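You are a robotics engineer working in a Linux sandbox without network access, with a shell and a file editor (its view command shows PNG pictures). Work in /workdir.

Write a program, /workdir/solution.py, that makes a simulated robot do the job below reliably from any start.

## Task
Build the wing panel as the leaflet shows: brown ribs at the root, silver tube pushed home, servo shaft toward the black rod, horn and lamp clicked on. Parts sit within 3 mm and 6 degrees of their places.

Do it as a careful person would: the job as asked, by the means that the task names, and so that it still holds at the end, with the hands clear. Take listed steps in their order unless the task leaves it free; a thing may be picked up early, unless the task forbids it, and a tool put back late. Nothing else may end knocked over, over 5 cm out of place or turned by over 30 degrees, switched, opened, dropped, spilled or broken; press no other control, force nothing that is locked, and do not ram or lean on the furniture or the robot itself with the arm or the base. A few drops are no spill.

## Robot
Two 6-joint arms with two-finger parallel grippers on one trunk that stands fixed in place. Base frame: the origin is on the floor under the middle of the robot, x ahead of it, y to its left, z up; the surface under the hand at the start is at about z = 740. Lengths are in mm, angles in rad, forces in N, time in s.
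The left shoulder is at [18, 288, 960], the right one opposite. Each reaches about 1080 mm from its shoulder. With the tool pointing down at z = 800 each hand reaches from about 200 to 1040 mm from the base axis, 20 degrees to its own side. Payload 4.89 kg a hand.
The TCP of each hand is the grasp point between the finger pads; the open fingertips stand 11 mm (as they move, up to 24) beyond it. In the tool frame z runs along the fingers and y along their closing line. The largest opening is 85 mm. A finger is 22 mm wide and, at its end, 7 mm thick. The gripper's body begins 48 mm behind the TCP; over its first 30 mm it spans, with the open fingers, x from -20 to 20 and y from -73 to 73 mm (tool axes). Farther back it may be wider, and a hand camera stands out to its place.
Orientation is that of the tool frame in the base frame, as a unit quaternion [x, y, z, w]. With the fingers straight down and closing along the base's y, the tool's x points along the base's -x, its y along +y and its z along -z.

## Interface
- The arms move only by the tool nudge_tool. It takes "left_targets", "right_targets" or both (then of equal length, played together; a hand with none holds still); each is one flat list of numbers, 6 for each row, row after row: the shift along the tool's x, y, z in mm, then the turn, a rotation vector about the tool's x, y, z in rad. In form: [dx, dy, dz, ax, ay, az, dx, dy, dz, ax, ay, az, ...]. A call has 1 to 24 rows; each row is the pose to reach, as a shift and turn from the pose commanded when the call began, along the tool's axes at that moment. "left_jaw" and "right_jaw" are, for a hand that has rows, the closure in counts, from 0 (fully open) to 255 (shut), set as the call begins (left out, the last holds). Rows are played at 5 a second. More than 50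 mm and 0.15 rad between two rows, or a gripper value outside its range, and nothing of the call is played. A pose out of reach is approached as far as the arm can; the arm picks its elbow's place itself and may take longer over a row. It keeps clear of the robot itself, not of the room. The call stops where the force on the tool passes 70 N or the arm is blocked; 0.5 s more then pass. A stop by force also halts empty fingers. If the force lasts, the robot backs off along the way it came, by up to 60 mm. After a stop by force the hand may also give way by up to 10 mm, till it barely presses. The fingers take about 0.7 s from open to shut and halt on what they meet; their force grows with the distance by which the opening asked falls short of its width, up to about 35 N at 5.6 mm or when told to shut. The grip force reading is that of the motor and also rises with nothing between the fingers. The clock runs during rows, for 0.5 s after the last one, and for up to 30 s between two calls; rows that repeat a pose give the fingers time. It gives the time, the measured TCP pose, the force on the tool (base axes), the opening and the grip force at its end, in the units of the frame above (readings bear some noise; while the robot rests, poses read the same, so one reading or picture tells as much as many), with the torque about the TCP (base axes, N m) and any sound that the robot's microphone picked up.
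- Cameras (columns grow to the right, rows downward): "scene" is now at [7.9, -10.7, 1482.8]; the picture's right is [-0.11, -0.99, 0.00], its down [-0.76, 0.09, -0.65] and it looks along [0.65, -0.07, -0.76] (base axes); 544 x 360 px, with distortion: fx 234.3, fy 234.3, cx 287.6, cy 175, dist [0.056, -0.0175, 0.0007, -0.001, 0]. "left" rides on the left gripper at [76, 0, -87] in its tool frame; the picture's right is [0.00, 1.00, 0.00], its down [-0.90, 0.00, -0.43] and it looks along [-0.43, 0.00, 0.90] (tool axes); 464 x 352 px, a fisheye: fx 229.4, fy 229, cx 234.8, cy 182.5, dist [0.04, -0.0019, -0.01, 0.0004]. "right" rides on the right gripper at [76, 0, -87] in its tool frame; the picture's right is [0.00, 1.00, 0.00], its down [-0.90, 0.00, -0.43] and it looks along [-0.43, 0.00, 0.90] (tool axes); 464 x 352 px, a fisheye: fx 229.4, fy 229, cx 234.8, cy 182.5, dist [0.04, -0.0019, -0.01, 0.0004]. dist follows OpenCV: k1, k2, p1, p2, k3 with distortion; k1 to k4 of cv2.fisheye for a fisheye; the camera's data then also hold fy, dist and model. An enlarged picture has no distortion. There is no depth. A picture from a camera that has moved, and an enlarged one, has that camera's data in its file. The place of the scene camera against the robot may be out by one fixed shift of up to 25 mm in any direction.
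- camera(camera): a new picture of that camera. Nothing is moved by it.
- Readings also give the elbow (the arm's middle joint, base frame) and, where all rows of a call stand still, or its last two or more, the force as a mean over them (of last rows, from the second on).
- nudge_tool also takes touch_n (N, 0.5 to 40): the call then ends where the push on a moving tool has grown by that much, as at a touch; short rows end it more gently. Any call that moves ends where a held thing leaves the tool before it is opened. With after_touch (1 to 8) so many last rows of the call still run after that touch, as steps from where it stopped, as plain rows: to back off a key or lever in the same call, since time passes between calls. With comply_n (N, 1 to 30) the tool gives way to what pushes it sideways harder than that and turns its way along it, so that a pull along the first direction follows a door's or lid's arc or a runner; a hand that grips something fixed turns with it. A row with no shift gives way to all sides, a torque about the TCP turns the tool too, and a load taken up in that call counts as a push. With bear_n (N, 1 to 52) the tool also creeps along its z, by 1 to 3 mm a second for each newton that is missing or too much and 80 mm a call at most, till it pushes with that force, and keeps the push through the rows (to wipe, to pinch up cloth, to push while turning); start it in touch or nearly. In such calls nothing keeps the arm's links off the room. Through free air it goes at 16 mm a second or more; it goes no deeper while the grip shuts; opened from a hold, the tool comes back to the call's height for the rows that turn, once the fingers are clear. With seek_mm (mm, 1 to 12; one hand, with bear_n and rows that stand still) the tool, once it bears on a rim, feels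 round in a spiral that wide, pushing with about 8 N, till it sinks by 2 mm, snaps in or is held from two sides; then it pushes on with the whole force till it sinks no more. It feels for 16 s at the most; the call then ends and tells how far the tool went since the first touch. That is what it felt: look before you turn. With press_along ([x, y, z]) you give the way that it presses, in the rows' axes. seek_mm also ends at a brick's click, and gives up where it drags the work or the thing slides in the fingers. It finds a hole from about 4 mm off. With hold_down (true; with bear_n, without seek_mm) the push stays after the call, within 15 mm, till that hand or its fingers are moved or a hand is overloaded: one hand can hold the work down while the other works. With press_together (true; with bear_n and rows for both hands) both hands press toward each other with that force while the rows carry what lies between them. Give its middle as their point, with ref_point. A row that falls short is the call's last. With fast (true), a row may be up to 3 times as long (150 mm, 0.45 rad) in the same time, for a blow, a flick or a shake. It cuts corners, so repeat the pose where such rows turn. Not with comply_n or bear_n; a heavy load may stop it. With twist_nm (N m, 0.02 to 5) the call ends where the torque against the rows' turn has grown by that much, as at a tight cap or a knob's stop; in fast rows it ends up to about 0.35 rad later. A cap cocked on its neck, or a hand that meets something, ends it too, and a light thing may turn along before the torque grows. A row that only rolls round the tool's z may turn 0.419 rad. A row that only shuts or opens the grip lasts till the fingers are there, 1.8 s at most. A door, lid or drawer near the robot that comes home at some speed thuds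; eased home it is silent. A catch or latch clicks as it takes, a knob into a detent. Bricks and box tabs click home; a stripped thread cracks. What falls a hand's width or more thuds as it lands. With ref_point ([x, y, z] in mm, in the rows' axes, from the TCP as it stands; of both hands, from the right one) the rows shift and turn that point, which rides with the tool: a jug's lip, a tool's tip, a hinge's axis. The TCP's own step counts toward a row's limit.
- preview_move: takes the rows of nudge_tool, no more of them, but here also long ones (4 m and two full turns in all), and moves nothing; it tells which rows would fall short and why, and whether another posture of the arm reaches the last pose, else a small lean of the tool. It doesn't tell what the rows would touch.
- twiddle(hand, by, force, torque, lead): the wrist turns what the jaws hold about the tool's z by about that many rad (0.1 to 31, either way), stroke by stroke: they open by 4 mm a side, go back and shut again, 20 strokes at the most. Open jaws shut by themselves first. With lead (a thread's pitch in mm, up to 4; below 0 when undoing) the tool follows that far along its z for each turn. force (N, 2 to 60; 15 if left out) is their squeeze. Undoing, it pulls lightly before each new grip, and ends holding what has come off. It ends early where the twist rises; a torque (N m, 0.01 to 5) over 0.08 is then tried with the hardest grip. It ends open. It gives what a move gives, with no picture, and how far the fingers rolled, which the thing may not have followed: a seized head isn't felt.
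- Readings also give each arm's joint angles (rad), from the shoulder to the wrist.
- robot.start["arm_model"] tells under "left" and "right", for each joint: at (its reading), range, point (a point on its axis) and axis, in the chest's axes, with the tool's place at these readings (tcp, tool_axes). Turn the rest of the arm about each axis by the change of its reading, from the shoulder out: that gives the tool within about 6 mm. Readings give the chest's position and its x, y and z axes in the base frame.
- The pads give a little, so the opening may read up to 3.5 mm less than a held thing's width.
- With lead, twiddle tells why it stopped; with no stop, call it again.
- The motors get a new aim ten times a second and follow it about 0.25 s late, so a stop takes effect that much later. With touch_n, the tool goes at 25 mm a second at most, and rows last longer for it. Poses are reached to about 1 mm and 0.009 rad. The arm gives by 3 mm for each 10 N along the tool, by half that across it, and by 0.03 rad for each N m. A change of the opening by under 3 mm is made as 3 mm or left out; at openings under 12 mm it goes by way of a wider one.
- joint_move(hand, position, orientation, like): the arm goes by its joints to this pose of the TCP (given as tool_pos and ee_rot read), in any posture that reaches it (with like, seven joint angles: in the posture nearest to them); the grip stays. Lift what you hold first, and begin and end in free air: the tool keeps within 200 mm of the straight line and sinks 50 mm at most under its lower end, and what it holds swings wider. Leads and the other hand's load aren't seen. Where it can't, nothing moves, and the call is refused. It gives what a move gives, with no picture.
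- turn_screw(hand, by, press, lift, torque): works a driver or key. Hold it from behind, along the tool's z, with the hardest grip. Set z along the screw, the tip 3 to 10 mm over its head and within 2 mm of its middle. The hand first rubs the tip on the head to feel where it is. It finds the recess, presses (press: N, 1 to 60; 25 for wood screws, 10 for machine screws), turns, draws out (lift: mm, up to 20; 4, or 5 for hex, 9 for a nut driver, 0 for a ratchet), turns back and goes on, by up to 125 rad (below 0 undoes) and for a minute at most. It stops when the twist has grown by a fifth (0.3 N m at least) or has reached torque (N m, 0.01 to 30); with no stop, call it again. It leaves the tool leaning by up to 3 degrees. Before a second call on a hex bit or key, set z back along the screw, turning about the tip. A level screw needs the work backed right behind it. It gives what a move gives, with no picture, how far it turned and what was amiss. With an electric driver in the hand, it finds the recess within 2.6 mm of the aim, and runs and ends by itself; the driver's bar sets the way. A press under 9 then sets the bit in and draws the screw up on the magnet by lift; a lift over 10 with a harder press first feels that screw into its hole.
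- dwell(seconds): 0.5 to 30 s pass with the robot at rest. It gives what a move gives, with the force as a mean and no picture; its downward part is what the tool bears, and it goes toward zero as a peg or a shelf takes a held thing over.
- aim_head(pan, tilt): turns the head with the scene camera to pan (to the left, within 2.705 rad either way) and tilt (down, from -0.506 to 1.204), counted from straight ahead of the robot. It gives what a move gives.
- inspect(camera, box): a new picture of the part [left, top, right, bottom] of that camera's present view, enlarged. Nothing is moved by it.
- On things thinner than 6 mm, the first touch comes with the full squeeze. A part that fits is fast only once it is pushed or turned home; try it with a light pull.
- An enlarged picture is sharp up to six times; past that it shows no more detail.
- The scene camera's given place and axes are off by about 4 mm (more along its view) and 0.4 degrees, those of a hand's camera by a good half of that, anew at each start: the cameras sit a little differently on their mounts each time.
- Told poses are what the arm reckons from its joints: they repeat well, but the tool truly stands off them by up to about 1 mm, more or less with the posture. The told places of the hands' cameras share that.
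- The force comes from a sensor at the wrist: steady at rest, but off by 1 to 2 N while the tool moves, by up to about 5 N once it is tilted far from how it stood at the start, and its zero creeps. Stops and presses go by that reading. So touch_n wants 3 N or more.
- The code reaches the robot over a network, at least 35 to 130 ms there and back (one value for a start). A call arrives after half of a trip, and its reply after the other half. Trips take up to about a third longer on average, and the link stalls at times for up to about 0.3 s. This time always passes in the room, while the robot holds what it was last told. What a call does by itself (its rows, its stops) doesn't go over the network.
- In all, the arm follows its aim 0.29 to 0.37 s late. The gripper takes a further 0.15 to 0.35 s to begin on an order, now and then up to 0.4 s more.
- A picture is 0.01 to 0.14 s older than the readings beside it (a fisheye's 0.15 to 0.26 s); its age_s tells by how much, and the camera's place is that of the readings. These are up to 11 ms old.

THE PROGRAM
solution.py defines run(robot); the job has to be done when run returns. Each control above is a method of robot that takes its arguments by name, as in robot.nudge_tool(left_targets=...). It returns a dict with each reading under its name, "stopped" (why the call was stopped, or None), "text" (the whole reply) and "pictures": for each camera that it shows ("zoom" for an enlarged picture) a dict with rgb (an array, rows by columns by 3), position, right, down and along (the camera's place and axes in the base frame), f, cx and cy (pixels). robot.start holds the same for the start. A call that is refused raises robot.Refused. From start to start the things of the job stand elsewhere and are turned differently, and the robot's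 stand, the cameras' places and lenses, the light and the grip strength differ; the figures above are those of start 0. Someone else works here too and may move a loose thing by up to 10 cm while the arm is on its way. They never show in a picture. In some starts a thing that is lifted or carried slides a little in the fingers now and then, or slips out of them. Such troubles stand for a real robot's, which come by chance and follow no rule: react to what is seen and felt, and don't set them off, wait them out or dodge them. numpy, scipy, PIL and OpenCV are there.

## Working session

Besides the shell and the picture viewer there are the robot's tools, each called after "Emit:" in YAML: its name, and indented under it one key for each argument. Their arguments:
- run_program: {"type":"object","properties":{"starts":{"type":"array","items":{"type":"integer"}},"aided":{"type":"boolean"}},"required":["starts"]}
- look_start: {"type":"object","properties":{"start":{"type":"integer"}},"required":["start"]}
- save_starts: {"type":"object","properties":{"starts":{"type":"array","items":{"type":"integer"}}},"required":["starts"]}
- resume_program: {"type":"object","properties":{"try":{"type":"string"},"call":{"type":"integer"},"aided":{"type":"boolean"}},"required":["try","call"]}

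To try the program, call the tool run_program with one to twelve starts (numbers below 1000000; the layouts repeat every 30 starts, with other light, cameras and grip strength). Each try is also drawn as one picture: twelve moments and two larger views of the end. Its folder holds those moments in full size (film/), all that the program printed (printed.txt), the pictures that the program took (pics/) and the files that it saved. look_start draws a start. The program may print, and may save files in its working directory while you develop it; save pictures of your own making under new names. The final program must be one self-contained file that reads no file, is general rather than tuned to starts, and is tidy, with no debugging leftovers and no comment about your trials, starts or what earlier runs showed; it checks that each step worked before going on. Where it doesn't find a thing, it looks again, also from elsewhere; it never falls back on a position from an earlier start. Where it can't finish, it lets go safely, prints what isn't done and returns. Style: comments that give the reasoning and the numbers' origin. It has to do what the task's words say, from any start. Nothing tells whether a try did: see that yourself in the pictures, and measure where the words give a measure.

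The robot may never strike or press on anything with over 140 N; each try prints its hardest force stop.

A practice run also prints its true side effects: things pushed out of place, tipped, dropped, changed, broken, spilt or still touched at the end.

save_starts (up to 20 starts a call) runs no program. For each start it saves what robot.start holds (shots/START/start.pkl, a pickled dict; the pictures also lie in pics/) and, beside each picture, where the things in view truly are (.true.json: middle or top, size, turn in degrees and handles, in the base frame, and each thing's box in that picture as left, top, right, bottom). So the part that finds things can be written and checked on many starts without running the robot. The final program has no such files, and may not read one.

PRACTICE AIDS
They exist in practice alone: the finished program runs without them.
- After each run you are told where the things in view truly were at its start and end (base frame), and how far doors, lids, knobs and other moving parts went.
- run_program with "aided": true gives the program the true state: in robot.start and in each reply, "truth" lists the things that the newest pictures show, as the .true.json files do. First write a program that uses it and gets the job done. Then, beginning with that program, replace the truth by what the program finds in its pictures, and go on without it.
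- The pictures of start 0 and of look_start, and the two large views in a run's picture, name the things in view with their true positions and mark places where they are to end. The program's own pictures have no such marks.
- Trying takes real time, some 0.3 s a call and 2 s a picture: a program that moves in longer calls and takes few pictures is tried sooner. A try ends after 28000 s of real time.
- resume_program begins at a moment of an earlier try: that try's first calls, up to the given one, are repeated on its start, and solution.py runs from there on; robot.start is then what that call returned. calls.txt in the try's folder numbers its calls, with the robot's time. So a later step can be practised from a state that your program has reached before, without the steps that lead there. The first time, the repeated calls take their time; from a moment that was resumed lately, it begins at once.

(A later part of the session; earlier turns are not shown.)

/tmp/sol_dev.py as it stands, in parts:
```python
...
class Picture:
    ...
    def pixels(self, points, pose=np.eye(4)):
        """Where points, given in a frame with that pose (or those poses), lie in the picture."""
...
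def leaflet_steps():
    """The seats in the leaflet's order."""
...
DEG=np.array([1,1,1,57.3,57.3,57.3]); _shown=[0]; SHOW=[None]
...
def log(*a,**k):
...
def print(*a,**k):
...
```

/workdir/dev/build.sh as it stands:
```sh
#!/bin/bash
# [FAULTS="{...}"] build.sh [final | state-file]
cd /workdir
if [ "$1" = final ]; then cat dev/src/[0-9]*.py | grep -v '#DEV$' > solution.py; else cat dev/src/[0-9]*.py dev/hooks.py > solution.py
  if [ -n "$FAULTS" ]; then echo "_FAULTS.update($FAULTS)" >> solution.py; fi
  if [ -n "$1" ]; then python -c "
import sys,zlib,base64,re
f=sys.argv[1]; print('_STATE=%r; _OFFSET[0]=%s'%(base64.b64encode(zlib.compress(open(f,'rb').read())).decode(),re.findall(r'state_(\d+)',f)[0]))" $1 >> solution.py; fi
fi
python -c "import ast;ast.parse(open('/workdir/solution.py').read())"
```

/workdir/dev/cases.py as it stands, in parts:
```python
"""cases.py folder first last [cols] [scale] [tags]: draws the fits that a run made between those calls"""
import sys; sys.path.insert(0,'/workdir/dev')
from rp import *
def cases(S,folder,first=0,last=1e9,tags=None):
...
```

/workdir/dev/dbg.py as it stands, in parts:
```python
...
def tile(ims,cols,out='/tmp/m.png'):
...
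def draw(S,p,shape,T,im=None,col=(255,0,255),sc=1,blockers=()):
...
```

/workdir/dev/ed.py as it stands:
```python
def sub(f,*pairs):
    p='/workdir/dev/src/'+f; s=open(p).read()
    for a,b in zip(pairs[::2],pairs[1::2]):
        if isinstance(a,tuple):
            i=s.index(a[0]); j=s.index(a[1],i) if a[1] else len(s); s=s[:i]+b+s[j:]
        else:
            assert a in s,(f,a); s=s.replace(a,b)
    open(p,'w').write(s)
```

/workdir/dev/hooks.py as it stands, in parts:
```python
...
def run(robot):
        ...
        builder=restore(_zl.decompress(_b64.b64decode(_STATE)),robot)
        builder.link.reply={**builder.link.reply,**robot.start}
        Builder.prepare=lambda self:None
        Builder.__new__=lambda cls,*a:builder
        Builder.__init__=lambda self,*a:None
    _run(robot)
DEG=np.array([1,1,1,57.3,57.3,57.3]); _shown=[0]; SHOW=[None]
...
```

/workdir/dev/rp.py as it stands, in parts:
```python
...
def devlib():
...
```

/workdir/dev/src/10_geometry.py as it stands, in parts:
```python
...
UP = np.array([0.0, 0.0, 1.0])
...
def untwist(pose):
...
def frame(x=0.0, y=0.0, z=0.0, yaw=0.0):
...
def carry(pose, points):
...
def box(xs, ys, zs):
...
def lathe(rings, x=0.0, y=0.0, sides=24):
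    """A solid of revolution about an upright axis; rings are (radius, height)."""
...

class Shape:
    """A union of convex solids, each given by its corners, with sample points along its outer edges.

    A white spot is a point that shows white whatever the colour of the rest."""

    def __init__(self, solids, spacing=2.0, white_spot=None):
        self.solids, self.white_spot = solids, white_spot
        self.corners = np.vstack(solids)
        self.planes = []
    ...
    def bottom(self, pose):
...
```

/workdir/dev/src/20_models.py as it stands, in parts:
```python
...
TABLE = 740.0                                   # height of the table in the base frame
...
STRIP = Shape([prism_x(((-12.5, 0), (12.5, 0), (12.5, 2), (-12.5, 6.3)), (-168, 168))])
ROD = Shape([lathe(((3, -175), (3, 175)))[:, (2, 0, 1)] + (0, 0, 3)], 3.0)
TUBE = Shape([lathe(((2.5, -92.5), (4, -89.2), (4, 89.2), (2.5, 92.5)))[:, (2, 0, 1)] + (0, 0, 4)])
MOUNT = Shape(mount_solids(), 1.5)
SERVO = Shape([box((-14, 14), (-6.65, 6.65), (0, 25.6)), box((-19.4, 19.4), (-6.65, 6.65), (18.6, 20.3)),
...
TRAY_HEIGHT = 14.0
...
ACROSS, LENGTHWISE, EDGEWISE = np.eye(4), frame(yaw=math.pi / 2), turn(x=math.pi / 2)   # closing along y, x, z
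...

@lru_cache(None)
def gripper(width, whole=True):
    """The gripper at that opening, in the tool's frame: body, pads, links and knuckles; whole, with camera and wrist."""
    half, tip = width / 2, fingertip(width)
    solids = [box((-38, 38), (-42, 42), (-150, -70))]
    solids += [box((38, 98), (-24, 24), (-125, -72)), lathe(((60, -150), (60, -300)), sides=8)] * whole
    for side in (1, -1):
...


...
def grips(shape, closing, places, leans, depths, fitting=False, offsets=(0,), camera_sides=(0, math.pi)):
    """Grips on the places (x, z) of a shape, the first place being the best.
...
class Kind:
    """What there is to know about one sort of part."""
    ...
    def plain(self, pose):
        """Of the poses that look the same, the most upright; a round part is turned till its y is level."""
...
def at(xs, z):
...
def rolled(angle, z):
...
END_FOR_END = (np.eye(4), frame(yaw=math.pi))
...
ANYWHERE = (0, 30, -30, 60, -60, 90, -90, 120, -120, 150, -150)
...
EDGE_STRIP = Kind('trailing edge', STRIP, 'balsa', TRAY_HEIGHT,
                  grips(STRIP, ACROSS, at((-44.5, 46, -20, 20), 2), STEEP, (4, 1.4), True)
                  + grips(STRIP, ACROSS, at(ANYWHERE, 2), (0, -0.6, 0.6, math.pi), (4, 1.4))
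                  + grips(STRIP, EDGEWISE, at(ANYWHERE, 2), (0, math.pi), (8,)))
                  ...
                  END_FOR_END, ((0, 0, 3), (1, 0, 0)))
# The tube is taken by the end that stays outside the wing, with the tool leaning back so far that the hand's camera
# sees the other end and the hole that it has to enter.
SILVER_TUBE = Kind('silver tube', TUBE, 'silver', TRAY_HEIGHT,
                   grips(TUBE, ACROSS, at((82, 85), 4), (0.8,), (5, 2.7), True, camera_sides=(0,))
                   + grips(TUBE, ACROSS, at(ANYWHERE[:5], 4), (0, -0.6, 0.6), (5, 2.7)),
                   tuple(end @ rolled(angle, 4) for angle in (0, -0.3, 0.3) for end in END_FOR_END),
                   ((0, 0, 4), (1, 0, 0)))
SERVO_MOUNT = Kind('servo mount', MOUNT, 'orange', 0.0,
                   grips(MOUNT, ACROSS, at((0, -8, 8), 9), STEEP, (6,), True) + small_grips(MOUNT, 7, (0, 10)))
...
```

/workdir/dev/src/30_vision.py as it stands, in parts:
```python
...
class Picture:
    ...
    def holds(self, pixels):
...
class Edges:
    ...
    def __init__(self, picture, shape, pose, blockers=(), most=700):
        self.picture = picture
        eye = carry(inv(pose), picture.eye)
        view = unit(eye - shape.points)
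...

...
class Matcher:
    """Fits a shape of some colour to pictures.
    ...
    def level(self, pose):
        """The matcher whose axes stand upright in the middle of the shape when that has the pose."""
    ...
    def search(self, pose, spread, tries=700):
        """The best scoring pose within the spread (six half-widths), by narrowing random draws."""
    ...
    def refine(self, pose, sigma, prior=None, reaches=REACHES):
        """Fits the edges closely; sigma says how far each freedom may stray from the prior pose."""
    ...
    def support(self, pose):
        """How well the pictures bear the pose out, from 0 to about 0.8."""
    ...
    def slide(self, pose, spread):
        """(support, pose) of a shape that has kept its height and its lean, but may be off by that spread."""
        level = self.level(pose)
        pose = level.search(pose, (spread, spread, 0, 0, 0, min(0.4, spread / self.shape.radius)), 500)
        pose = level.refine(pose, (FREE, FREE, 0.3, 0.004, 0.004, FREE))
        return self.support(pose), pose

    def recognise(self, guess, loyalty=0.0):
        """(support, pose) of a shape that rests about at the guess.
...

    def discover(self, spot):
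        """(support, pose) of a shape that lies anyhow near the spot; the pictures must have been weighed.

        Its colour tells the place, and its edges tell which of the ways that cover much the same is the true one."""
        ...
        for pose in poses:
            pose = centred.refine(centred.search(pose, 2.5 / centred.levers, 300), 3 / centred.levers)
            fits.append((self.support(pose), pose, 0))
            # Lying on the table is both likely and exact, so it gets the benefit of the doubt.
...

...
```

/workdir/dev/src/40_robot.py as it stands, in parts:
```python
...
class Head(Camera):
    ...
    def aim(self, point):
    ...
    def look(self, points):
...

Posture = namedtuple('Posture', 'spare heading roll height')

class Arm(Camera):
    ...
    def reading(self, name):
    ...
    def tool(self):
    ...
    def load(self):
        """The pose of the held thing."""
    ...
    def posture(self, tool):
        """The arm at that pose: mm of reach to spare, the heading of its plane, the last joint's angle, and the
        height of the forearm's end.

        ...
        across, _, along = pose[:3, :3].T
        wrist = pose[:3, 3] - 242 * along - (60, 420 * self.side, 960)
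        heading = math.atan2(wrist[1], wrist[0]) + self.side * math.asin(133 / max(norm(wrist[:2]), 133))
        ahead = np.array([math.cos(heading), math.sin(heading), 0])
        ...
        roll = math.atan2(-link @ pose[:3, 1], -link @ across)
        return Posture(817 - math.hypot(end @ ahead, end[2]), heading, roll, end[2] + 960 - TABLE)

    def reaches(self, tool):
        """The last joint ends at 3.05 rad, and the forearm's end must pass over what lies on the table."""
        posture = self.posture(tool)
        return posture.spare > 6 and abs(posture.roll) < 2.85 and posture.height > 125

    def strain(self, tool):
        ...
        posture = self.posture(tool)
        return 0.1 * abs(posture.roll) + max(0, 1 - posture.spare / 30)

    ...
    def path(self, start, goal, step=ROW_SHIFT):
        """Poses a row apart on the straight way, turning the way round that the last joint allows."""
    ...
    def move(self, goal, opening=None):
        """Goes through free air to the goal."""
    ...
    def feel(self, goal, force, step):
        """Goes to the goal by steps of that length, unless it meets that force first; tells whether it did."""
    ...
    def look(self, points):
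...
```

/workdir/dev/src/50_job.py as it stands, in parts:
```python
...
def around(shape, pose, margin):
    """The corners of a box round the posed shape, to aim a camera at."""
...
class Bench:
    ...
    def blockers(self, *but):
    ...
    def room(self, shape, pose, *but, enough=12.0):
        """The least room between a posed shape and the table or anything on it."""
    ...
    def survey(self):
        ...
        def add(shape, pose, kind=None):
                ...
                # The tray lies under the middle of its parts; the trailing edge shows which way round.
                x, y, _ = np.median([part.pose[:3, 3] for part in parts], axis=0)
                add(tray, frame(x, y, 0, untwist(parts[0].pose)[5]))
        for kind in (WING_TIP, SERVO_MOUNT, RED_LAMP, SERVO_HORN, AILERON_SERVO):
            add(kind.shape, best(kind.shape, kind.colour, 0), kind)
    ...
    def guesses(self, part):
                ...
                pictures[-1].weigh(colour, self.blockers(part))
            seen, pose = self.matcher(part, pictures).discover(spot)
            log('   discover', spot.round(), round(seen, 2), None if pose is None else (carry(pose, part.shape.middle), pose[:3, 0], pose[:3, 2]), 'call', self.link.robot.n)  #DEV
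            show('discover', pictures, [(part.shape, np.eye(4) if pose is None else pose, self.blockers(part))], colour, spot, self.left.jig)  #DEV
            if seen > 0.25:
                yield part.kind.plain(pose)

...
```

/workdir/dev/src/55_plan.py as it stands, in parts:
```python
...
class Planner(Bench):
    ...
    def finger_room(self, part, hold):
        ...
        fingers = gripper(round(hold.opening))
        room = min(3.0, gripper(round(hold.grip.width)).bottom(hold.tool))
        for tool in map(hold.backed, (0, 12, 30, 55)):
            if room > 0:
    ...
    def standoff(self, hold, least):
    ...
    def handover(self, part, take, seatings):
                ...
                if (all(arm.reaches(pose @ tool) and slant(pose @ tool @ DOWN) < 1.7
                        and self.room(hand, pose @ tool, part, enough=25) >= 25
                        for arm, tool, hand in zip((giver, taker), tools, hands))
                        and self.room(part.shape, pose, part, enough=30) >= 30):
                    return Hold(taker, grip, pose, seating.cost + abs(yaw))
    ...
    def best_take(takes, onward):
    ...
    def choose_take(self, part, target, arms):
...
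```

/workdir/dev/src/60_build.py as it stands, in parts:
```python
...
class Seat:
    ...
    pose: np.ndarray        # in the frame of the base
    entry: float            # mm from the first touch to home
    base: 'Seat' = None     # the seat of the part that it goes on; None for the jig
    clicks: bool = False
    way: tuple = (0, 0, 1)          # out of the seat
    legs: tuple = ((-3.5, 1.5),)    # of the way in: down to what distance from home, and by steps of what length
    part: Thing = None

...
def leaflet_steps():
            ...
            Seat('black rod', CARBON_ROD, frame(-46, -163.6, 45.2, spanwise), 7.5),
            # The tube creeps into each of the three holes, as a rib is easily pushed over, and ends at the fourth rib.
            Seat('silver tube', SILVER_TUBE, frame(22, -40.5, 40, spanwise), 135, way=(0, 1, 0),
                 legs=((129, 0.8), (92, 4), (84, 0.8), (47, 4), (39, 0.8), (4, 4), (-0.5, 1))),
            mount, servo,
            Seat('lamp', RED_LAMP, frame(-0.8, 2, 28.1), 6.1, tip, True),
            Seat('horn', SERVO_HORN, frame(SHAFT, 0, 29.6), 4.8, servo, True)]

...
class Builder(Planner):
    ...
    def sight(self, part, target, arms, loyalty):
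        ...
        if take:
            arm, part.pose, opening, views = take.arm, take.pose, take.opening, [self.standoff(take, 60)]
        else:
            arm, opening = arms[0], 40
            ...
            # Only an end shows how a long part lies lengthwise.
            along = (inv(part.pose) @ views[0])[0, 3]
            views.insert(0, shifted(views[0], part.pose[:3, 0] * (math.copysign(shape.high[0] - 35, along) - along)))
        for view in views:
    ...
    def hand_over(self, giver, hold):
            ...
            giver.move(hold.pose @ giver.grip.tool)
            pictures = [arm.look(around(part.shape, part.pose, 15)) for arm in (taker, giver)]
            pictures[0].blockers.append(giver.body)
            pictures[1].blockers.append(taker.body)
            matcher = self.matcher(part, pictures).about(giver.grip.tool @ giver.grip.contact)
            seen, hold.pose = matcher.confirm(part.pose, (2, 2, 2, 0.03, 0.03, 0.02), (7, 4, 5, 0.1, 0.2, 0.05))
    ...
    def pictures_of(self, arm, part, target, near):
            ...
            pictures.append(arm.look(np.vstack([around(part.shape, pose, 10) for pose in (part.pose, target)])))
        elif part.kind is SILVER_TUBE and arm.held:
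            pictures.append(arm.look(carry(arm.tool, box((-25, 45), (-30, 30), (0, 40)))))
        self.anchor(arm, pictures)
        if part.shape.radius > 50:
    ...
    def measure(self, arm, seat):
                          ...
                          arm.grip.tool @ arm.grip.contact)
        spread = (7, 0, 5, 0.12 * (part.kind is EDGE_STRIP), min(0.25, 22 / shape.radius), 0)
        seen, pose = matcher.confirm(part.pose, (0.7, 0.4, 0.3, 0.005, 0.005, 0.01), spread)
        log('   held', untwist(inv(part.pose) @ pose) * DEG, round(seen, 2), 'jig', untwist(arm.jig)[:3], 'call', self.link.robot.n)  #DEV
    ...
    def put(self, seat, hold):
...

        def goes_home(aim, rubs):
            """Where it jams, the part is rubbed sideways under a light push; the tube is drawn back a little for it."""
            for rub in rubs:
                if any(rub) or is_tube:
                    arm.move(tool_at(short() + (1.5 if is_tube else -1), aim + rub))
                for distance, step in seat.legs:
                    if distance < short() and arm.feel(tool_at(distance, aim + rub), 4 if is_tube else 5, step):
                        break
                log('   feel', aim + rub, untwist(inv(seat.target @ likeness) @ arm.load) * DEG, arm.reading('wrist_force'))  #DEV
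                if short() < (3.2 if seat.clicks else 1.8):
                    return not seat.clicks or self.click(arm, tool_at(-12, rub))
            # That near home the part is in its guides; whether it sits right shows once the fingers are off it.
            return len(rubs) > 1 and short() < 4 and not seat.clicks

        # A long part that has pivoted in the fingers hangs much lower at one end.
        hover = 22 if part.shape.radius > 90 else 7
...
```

View /tmp/m.png

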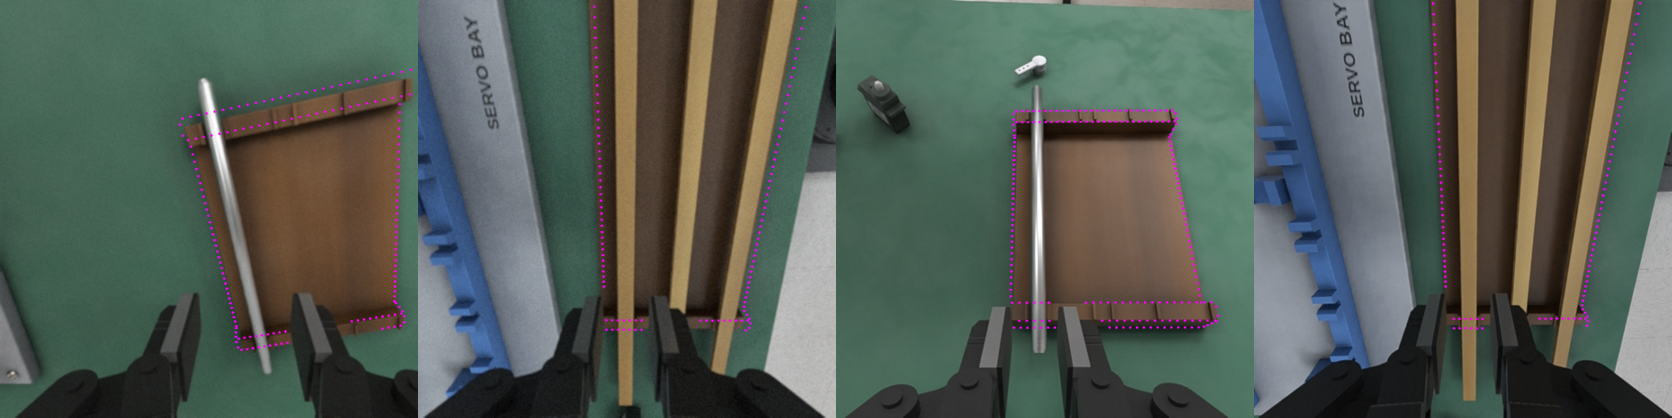

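```bash
cd /workdir; cat > /tmp/e1.py <<'E'
import sys; sys.path.insert(0,'/workdir/dev')
from ed import sub
sub('10_geometry.py',
'''    A white spot is a point that shows white whatever the colour of the rest."""

    def __init__(self, solids, spacing=2.0, white_spot=None):
        self.solids, self.white_spot = solids, white_spot
''','''    A white spot is a point that shows white whatever the colour of the rest. The look is the shape whose edges
    a picture shows, where that is not the shape itself."""

    def __init__(self, solids, spacing=2.0, white_spot=None, look=None):
        self.solids, self.white_spot, self.look = solids, white_spot, look or self
''')
sub('20_models.py',
'''ROD = Shape([lathe(((3, -175), (3, 175)))[:, (2, 0, 1)] + (0, 0, 3)], 3.0)
TUBE = Shape([lathe(((2.5, -92.5), (4, -89.2), (4, 89.2), (2.5, 92.5)))[:, (2, 0, 1)] + (0, 0, 4)])
''','''ROD = Shape([dowel(((3, -175), (3, 175)), 3)], 3.0)
# The tube's flanks mirror what lies under it, so only its upper part stands out.
GLEAM = Shape([dowel(((1.7, -92.5), (2.9, -89.2), (2.9, 89.2), (1.7, 92.5)), 5.1)])
TUBE = Shape([dowel(((2.5, -92.5), (4, -89.2), (4, 89.2), (2.5, 92.5)), 4)], look=GLEAM)
''',
'''    solids = [box((-38, 38), (-42, 42), (-150, -70))]
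''','''    solids = [box((-38, 38), (-42, 42), (-150, -70)), box((-20, 20), (-30, 30), (-70, -48))]
''',
'''    """The gripper at that opening, in the tool's frame: body, pads, links and knuckles; whole, with camera and wrist."""''',
'''    """The gripper at that opening, in the tool's frame: body, palm and fingers; whole, with camera and wrist."""''',
('# The tube is taken by the end','SERVO_MOUNT = '),
'''# The tube is taken by the end that stays outside the wing, with the tool leaning back so far that the hand's camera
# sees the other end and the hole that it has to enter.
SILVER_TUBE = Kind('silver tube', TUBE, 'silver', TRAY_HEIGHT,
                   grips(TUBE, ACROSS, at((82, 85), 4), (0.8,), (5, 2.7), True, (0, 8.7, -8.7), (0,))
                   + grips(TUBE, ACROSS, at(ANYWHERE[:5], 4), (0, -0.6, 0.6), (5, 2.7)),
                   tuple(end @ rolled(angle, 4) for angle in (0, -0.2, 0.2, -0.4, 0.4) for end in END_FOR_END),
                   (GLEAM.middle, (1, 0, 0)))
''',
'''@lru_cache(None)
def gripper''','''# The joints at the forearm's end fit into a ball of 70 mm radius.
FOREARM_END = Shape([lathe(((30, -70), (70, -30), (70, 30), (30, 70)), sides=8)], 10.0)


@lru_cache(None)
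def gripper''')
sub('10_geometry.py',
'''class Shape:''','''def dowel(rings, height):
    """A solid of revolution that lies along x at that height."""
    return lathe(rings)[:, (2, 0, 1)] + height * UP


class Shape:''')
sub('30_vision.py',
'''        self.picture = picture
        eye =''','''        self.picture, shape = picture, shape.look
        eye =''',
('''        level = self.level(pose)
        pose = level.search''','''        return self.support(pose), pose

    def recognise'''),
'''        level, radius = self.level(pose), self.shape.radius
        # Lengthwise, a long shape is known less well; and where its ends don't show, it mustn't run off.
        pose = level.search(pose, (max(spread, radius / 9), spread, 0, 0, 0, min(0.4, spread / radius)), 500)
        pose = level.refine(pose, (3, 3, 0.3, 0.004, 0.004, 3 / radius))
''',
'''    def discover(self, spot):
        """(support, pose) of a shape that lies anyhow near the spot; the pictures must have been weighed.
''','''    def discover(self, spot, plain):
        """(support, pose) of a shape that lies anyhow near the spot; the pictures must have been weighed, and
        plain picks one of the poses that look the same.
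''',
'''            pose = centred.refine(centred.search(pose, 2.5 / centred.levers, 300), 3 / centred.levers)
''','''            pose = plain(centred.refine(centred.search(plain(pose), 2.5 / centred.levers, 300), 3 / centred.levers))
''')
sub('40_robot.py',
"'spare heading roll height'","'spare heading roll forearm'",
'''the last joint's angle, and the
        height of the forearm's end.''','''the last joint's angle, and the
        place of the forearm's end.''',
'''        wrist = pose[:3, 3] - 242 * along - (60, 420 * self.side, 960)
''','''        shoulder = np.array([60, 420 * self.side, 960])
        wrist = pose[:3, 3] - 242 * along - shoulder
''',
'''heading, roll, end[2] + 960 - TABLE)''','''heading, roll, carry(inv(self.jig), shoulder + end))''',
'''        """The last joint ends at 3.05 rad, and the forearm's end must pass over what lies on the table."""
        posture = self.posture(tool)
        return posture.spare > 6 and abs(posture.roll) < 2.85 and posture.height > 125
''','''        """The last joint ends at 3.05 rad."""
        posture = self.posture(tool)
        return posture.spare > 6 and abs(posture.roll) < 2.95
''',
'''        return 0.1 * abs(posture.roll) + max(0, 1 - posture.spare / 30)''',
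'''        return 0.1 * abs(posture.roll) + 5 * max(0, abs(posture.roll) - 2.75) + max(0, 1 - posture.spare / 30)''')
sub('50_job.py',
'''                x, y, _ = np.median([part.pose[:3, 3] for part in parts], axis=0)
                add(tray, frame(x, y, 0, untwist(parts[0].pose)[5]))
''','''                x, y, _ = np.mean([part.pose[:3, 3] for part in parts], axis=0)
                guess = frame(x, y, 0, untwist(parts[0].pose)[5])
                add(tray, Matcher([picture], tray, 'brown', self.blockers()).slide(guess, 6)[1])
''',
'''.discover(spot)
''','''.discover(spot, part.kind.plain)
''',
'''                yield part.kind.plain(pose)''','''                yield pose''')
sub('55_plan.py',
'''        room = min(3.0, gripper(round(hold.grip.width)).bottom(hold.tool))
''','''        room = min(gripper(round(hold.grip.width)).bottom(hold.tool),
                   self.room(FOREARM_END, frame(*hold.arm.posture(hold.tool).forearm), enough=3))
''',
'''                        and self.room(hand, pose @ tool, part, enough=25) >= 25
''','''                        and self.room(hand, pose @ tool, part, enough=25) >= 25
                        and self.room(FOREARM_END, frame(*arm.posture(pose @ tool).forearm)) >= 12
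''')
sub('60_build.py',
'''    entry: float            # mm from the first touch to home
''','''    entry: float            # mm from where the part may first touch to home
''',
'''    way: tuple = (0, 0, 1)          # out of the seat
    legs: tuple = ((-3.5, 1.5),)    # of the way in: down to what distance from home, and by steps of what length
''','''    slack: float = 1.8      # mm from home within which a touch is taken for the seat's end
    way: tuple = (0, 0, 1)  # out of the seat
''',
('''            # The tube creeps into''','''            mount, servo,'''),
'''            # The tube passes the three brown ribs and is home at the fourth rib. A mirror's end is hard to see, so
            # there is ample slack for how it sits lengthwise in the fingers.
            Seat('silver tube', SILVER_TUBE, frame(22, -40.5, 40, spanwise), 143, slack=10, way=(0, 1, 0)),
''',
"6.1, tip, True)","6.1, tip, True, 3.2)","4.8, servo, True)","4.8, servo, True, 3.2)",
'''            arm, part.pose, opening, views = take.arm, take.pose, take.opening, [self.standoff(take, 60)]
''','''            arm, opening, views = take.arm, take.opening, [self.standoff(take, 60)]
''',
'''            along = (inv(part.pose) @ views[0])[0, 3]
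''','''            along = (inv(part.pose) @ views[0])[0, 3]
''',
'''        elif part.kind is SILVER_TUBE and arm.held:
            pictures.append(arm.look(carry(arm.tool, box((-25, 45), (-30, 30), (0, 40)))))
''','',
'''        spread = (7, 0, 5, 0.12 * (part.kind is EDGE_STRIP), min(0.25, 22 / shape.radius), 0)
''','''        spread = (7 * (part.kind is not SILVER_TUBE), 0, 5, 0.12 * (part.kind is EDGE_STRIP),
                  min(0.25, 22 / shape.radius), 0)
''',
('''        def goes_home(aim, rubs):''','''        # A long part that has pivoted'''),
'''        def goes_home(aim, rubs):
            """Where it jams, the part is rubbed sideways under a light push.

            A rib is easily pushed over, so the tube creeps, and is drawn back before each new aim."""
            for rub in rubs:
                if any(rub):
                    arm.move(tool_at(short() + (3 if is_tube else -1), aim + rub))
                arm.feel(tool_at(-seat.slack - 1.7, aim + rub), *((4, 0.7) if is_tube else (5, 1.5)))
                log('   feel', aim + rub, untwist(inv(seat.target @ likeness) @ arm.load) * DEG, arm.reading('wrist_force'), self.link.reply['stopped'])  #DEV
                if short() < seat.slack:
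                    return not seat.clicks or self.click(arm, tool_at(-12, rub))
            # That near home the part is in its guides; whether it sits right shows once the fingers are off it.
            return len(rubs) > 1 and short() < 4 and not seat.clicks

''',
'''            pictures = [arm.look(around(part.shape, part.pose, 15)) for arm in (taker, giver)]
            pictures[0].blockers.append(giver.body)
            pictures[1].blockers.append(taker.body)
''','''            pictures = [camera.look(around(part.shape, part.pose, 15)) for camera in (taker, giver, self.head)]
            for picture in pictures:
                picture.blockers = [giver.body, taker.body]
''')
E
python /tmp/e1.py; dev/build.sh; cat > /tmp/t2.py <<'E'
import sys,time; sys.path.insert(0,'/workdir/dev')
from cases import *
S=devlib()
b=load(S,'runs/021_start8',555)
tube=[t for t in b.things if t.kind is S.SILVER_TUBE][0]; tray=[t for t in b.things if t.shape is S.LONG_TRAY][0]
seat=[s for s in b.seats if s.kind is S.SILVER_TUBE][0]
keep=list(b.things)
for y in (330,440,540):
  for x in (540,660,700,760,840):
    row=[]
    for yaw in range(-24,25,4):
        P=S.inv(b.left.jig)@S.frame(x,y,738+14,np.radians(yaw)); P[2,3]=14
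        tube.pose=P; tray.pose=P@S.frame(0,38,-14)
        b.things=[tube,tray]; t=time.time()
        tk=b.best_take(b.holds(tube,P,tube.kind.fitting_grips,[b.left]),lambda take:take)
        row.append('  -- ' if tk is None else f"{'F' if tk.tool[0,2]<0 else 'N'}{tk.cost:4.1f}")
    print(x,y,' '.join(row))
b.things=keep
P=S.frame(-150,200,0,0.5); tube.pose=P; t=time.time()
tk=b.choose_take(tube,seat.target,b.arms); print(tk and (tk.arm.name,tk.cost,tk.grip.fitting,tk.grip.contact[:3,3]),time.time()-t)
E
python /tmp/t2.py
```

```text
540 330 F 3.7 F 3.7 F 3.7 F 3.7 F 3.7 F 3.7 F 3.7 F 3.7 F 3.7 F 3.7 F 3.7 F 3.7 F 3.7
660 330 F 3.8 N 3.9 N 3.9 N 4.0 F 4.1 F 4.1 F 4.1 F 4.0 F 3.9 F 3.7 F 3.7 F 3.7 F 3.7
700 330 N 3.9 N 3.9 N 3.9 N 4.1 N 4.6 N 5.2 N 6.9   --  N 7.2 N 5.1 N 4.6 N 4.2 N 3.9
760 330 N 3.9 N 3.9 N 3.9 N 4.3 N 4.7 N 5.2 N 6.9   --  N 7.1 N 5.1 N 4.6 N 4.2 N 3.9
840 330 N 3.9 N 3.9 N 4.0 N 4.4 N 4.8 N 5.2 N 6.9 N 7.4 N 7.0 N 5.1 N 4.7 N 4.3 N 3.9
540 440 F 3.7 F 3.7 F 3.7 F 3.7 F 3.7 F 3.7 F 3.7 F 3.7 F 3.7 F 3.7 F 3.7 F 3.7 F 3.7
660 440 F 3.7 F 3.7 F 3.7 F 3.7 F 3.8 F 3.9 F 3.9 F 3.9 F 3.9 F 3.8 F 3.7 F 3.7 F 3.7
700 440 N 3.9 N 3.9 N 3.9 N 3.9 N 3.9 N 3.9 N 4.4 N 4.8 N 5.4 N 7.2 N 7.4 N 5.4 N 4.8
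760 440 N 3.9 N 3.9 N 3.9 N 3.9 N 3.9 N 4.2 N 4.6 N 5.1 N 6.8   --  N 7.2 N 5.2 N 4.8
840 440 N 3.9 N 3.9 N 3.9 N 3.9 N 4.0 N 4.4 N 4.8 N 5.2 N 6.9 N 7.4 N 7.0 N 5.1 N 4.7
540 540 F 3.7 F 3.7 F 3.7 F 3.7 F 3.7 F 3.7 F 3.7 F 3.7 F 3.7 F 3.7 F 3.7 F 3.7 F 3.7
660 540 F 3.7 F 3.7 F 3.7 F 3.7 F 3.9 N 3.9 N 3.9 N 3.9 N 4.0 F 4.3 F 4.3 F 4.2 F 4.1
700 540 N 3.9 N 3.9 N 3.9 N 3.9 N 3.9 N 3.9 N 3.9 N 3.9 N 4.3 N 4.8 N 5.3 N 7.1   -- 
760 540 N 3.9 N 3.9 N 3.9 N 3.9 N 3.9 N 3.9 N 3.9 N 4.2 N 4.6 N 5.1 N 6.8   --  N 7.2
840 540 N 3.9 N 3.9 N 3.9 N 3.9 N 3.9 N 3.9 N 4.1 N 4.5 N 4.9 N 5.3 N 6.9 N 7.3 N 5.4
('left', 7.696783693994153, True, array([-8.7 ,  0.  , 21.45])) 0.022203683853149414
```

```bash
cd /workdir; cat > /tmp/t3.py <<'E'
import sys,time; sys.path.insert(0,'/workdir/dev')
from cases import *
S=devlib(); S.SHOW[0]=lambda *a:None; S.log=lambda *a,**k:None
C=[]
for folder,rng in (('runs/021_start1',(394,434)),('runs/021_start8',(555,680))):
    for tag,pictures,items,extra in cases(S,folder,*rng,['sight','confirm']):
        if items[0][0] is S.TUBE: C.append((folder[-6:],tag,pictures,items,extra))
for r,z in ((4,4),(3.3,4.7),(2.9,5.1),(2.5,5.5)):
    S.TUBE.look=S.Shape([S.dowel(((r-1.2,-92.5),(r,-89.2),(r,89.2),(r-1.2,92.5)),z)])
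    print('r',r)
    for f,tag,pictures,items,extra in C:
        bl=items[0][2]
        if tag=='sight':
            m=S.Matcher(pictures,S.TUBE,'silver',bl); s,p=m.recognise(S.SILVER_TUBE.plain(extra[1]),0.04); print(' ',f,pictures[-1].call,'sight',round(s,2),S.carry(p,(0,0,4)))
        else:
            colour,exp,sigma,spread,axes=extra
            if len(pictures)==3: pictures=[pictures[0],pictures[2]]; spread=(0,*spread[1:])
            m=S.Matcher(pictures,S.TUBE,'silver',bl,axes)
            near=m.refine(exp,sigma); far=m.refine(m.search(exp,spread),np.add(sigma,spread),exp)
            def d(p): 
                e=S.carry(p,[(-92,0,4),(92,0,4)])-S.carry(exp,[(-92,0,4),(92,0,4)]); return e.ravel().round(1)
            print(' ',f,pictures[-1].call,round(m.support(near),2),d(near),round(m.support(far),2),d(far))
E
python /tmp/t3.py
```

```text
r 4
  start1 398 sight 0.61 [ -7.36 187.99  18.03]
  start1 416 0.4 [ 0.7 -0.   1.   0.1 -0.   0.1] 0.44 [ 0.6 -0.1  0.9  0.  -0.1  2.3]
  start1 420 0.38 [-0.8  0.2  0.5  0.2  0.2  0.2] 0.39 [-0.8  0.   0.3 -0.1  0.   1.7]
  start1 434 0.36 [-0.1  0.  -0.2 -0.2  0.  -0. ] 0.47 [-0.1 -1.3 -1.2  0.1 -1.3 -0. ]
  start8 561 sight 0.57 [ 33.41 194.37  17.98]
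  start8 587 sight 0.5 [ 43.83 196.36  20.3 ]
  start8 616 sight 0.5 [ 33.39 193.37  19.93]
  start8 636 0.32 [ 0.5 -0.2  0.5 -0.2 -0.1 -0.5] 0.54 [ -0.8  -6.4 -13.9  -0.1  -6.3  -6.4]
  start8 654 0.16 [ 0.1 -0.1  0.   0.2 -0.1 -0.1] 0.26 [ 0.  -0.1  5.   0.2  0.2 14.5]
  start8 658 0.25 [ 0.   0.1 -0.   0.6  0.1 -0.2] 0.36 [ 0.1 -0.7  8.   0.7  0.1 -9.4]
  start8 662 0.26 [-0.  -0.2 -0.1  0.3 -0.2 -0.7] 0.35 [  0.   -0.9   6.1  -0.4   0.2 -14. ]
  start8 666 0.35 [ 0.1 -0.1 -0.1 -0.  -0.1 -0.7] 0.35 [ 0.  -0.3  0.1  0.4 -0.3 -1.4]
  start8 680 0.37 [ 0.9 -0.5 -0.  -0.4 -0.5 -0.2] 0.39 [ 1.2  8.1 -2.7 -0.5  8.  -0.3]
r 3.3
  start1 398 sight 0.66 [ -6.88 187.79  18.01]
  start1 416 0.32 [-0.2 -0.2  0.5  0.  -0.2  0.1] 0.6 [0.5 0.1 1.2 0.1 0.  2.7]
  start1 420 0.48 [-0.5  0.   0.6  0.1  0.   0.1] 0.59 [-0.5  0.   0.4 -0.   0.   1.9]
  start1 434 0.5 [-0.4 -0.5 -0.2  0.8 -0.5 -0.1] 0.52 [ 0.7 -1.  -1.8  0.8 -1.  -0.3]
  start8 561 sight 0.72 [ 33.44 194.55  17.96]
  start8 587 sight 0.72 [ 43.85 196.73  20.26]
  start8 616 sight 0.74 [ 32.69 193.88  19.88]
  start8 636 0.46 [-0.4 -0.4  0.1  0.3 -0.4 -0.8] 0.48 [-0.4 -1.1 -2.3  0.3 -1.   2.1]
  start8 654 0.25 [ 0.2  0.1 -0.   1.2  0.1 -0.6] 0.35 [ 0.1 -0.1  5.9  1.5 -0.1  3.9]
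  start8 658 0.33 [ 0.2  0.1 -0.   1.6  0.1 -0.2] 0.61 [  0.2  -0.7   8.5   1.8   0.2 -10.1]
  start8 662 0.33 [ 0.2 -0.1 -0.1  1.7 -0.1 -0.8] 0.57 [  0.3  -0.9   6.3   1.5   0.2 -14.4]
  start8 666 0.51 [ 0.1  0.2 -0.1  1.8  0.2 -0.6] 0.57 [ 0.2 -0.5  0.4  1.8 -0.4 -2.6]
  start8 680 0.39 [ 0.3 -0.   0.1 -0.6 -0.  -0. ] 0.43 [ 2.   7.4 -3.5  0.1  7.4 -0.1]
r 2.9
  start1 398 sight 0.58 [ -7.03 189.05  18.02]
  start1 416 0.33 [-0.7 -0.1 -0.6 -0.2 -0.1 -0.2] 0.61 [0.2 0.4 1.9 0.  0.4 3.3]
  start1 420 0.57 [-0.1  0.5  0.7  0.2  0.5  0.1] 0.59 [-0.1  0.3  0.3  0.1  0.3  2.4]
  start1 434 0.5 [-0.7 -0.5 -0.1  0.5 -0.5  0. ] 0.53 [ 1.3 -0.7 -2.1  0.4 -0.7  0.2]
  start8 561 sight 0.65 [ 33.5  194.49  18.01]
  start8 587 sight 0.65 [ 43.77 196.5   20.26]
  start8 616 sight 0.68 [ 32.59 193.87  19.93]
  start8 636 0.45 [-0.8 -0.5 -0.3  0.2 -0.5  0.1] 0.49 [-1.2 -0.1 -1.8  1.6 -0.  -4.6]
  start8 654 0.25 [ 0.2  0.2  0.   0.8  0.2 -0.4] 0.37 [ 0.2 -0.   5.6  1.1 -0.   3.7]
  start8 658 0.33 [ 0.1  0.1 -0.   1.8  0.1 -0.3] 0.56 [ 0.2 -0.8  8.8  1.8  0.1 -9.4]
  start8 662 0.3 [ 0.2  0.  -0.1  1.1  0.  -0.6] 0.55 [  0.2  -0.9   7.    0.8   0.3 -14.5]
  start8 666 0.5 [ 0.3 -0.   0.   1.2 -0.  -0.5] 0.51 [ 0.2 -0.2  0.6  1.3 -0.2 -1.2]
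  start8 680 0.39 [ 0.   0.2  0.2 -0.1  0.2 -0.1] 0.44 [ 2.7  3.  -6.7 -0.4  2.9  0.3]
r 2.5
  start1 398 sight 0.63 [ -6.91 188.72  18.  ]
  start1 416 0.33 [-1.2 -0.2 -0.8 -0.2 -0.2 -0.2] 0.57 [0.7 0.1 1.3 0.1 0.1 3.3]
  start1 420 0.54 [0.3 0.1 0.1 0.4 0.1 0.1] 0.54 [ 0.4  0.  -0.5  0.2 -0.   2.3]
  start1 434 0.56 [-0.1 -0.2 -0.1  0.2 -0.2  0.1] 0.57 [ 1.6 -0.4 -2.  -0.1 -0.5  0.6]
  start8 561 sight 0.58 [ 33.18 195.51  17.96]
  start8 587 sight 0.63 [ 43.67 197.56  20.3 ]
  start8 616 sight 0.64 [ 32.27 194.15  19.95]
  start8 636 0.4 [-1.  -0.6 -0.3 -0.3 -0.6 -0. ] 0.44 [ -5.   -9.2 -65.4  -0.    2.   -2.1]
  start8 654 0.23 [ 0.1  0.1  0.   0.4  0.1 -0. ] 0.4 [ 0.1 -0.   7.   0.6  0.   3.1]
  start8 658 0.32 [ 0.1  0.1 -0.   1.1  0.1 -0.3] 0.51 [ 0.1 -0.6  8.8  1.2  0.4 -9.7]
  start8 662 0.28 [ 0.  -0.  -0.   0.6 -0.  -0.1] 0.51 [  0.   -0.8   6.7   0.5   0.4 -14.5]
  start8 666 0.47 [ 0.3  0.   0.   0.6  0.  -0.7] 0.47 [ 0.1 -0.2  0.6  0.9 -0.2 -1.4]
  start8 680 0.48 [ 0.9  0.3  0.2 -0.2  0.3 -0.2] 0.48 [ 3.   2.7 -1.5 -0.5  2.6 -0.1]
```

```bash
cd /workdir; cat > /tmp/t4.py <<'E'
import sys,time; sys.path.insert(0,'/workdir/dev')
from cases import *
S=devlib(); ims=[]
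S.TUBE.look=S.TUBE
for tag,pictures,items,extra in cases(S,'runs/021_start1',416,420,['confirm']):
    p=pictures[-1]; exp=extra[1]
    im=draw(S,p,S.TUBE,exp,None,(255,0,255),3,items[0][2]); im=draw(S,p,S.JIG,np.eye(4),im,(0,255,255),3,[b for b in items[0][2] if b[0] is not S.JIG])
    c=(p.pixels([[0,0,4]],exp)[0]*3).astype(int); ims.append(im[max(0,c[1]-150):c[1]+200,300:1632])
tile(ims,1)
E
python /tmp/t4.py
```

```text
(no output)
```

View /tmp/m.png

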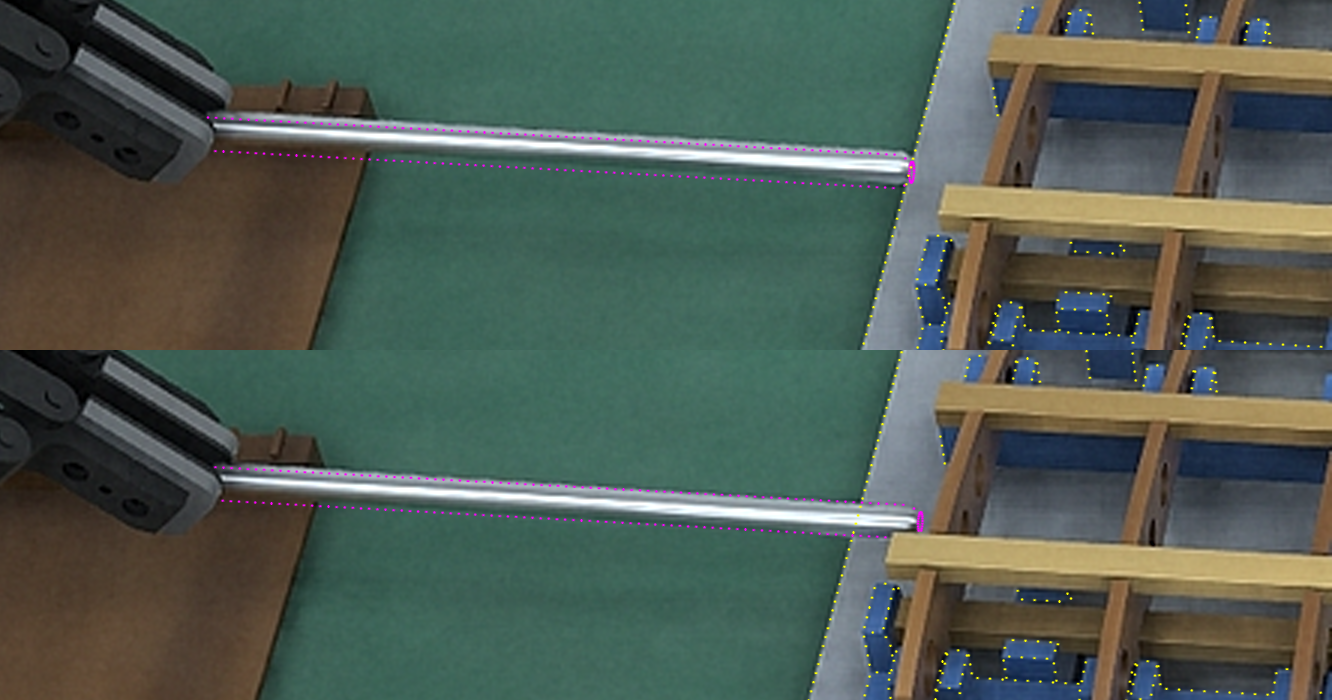

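```bash
cd /workdir; python - <<'E'
import sys; sys.path.insert(0,'/workdir/dev')
from ed import sub
sub('20_models.py',"dowel(((1.7, -92.5), (2.9, -89.2), (2.9, 89.2), (1.7, 92.5)), 5.1)","dowel(((1.8, -92.5), (3, -89.2), (3, 89.2), (1.8, 92.5)), 5)")
s=open('dev/hooks.py').read()
s=s.replace("        builder.link.reply={**builder.link.reply,**robot.start}\n","        builder.link.reply={**builder.link.reply,**robot.start}\n        fresh=leaflet_steps()\n        for old,new in zip(builder.seats,fresh): new.part=old.part\n        builder.seats=fresh\n")
open('dev/hooks.py','w').write(s)
E
dev/build.sh
```

```text
(no output)
```

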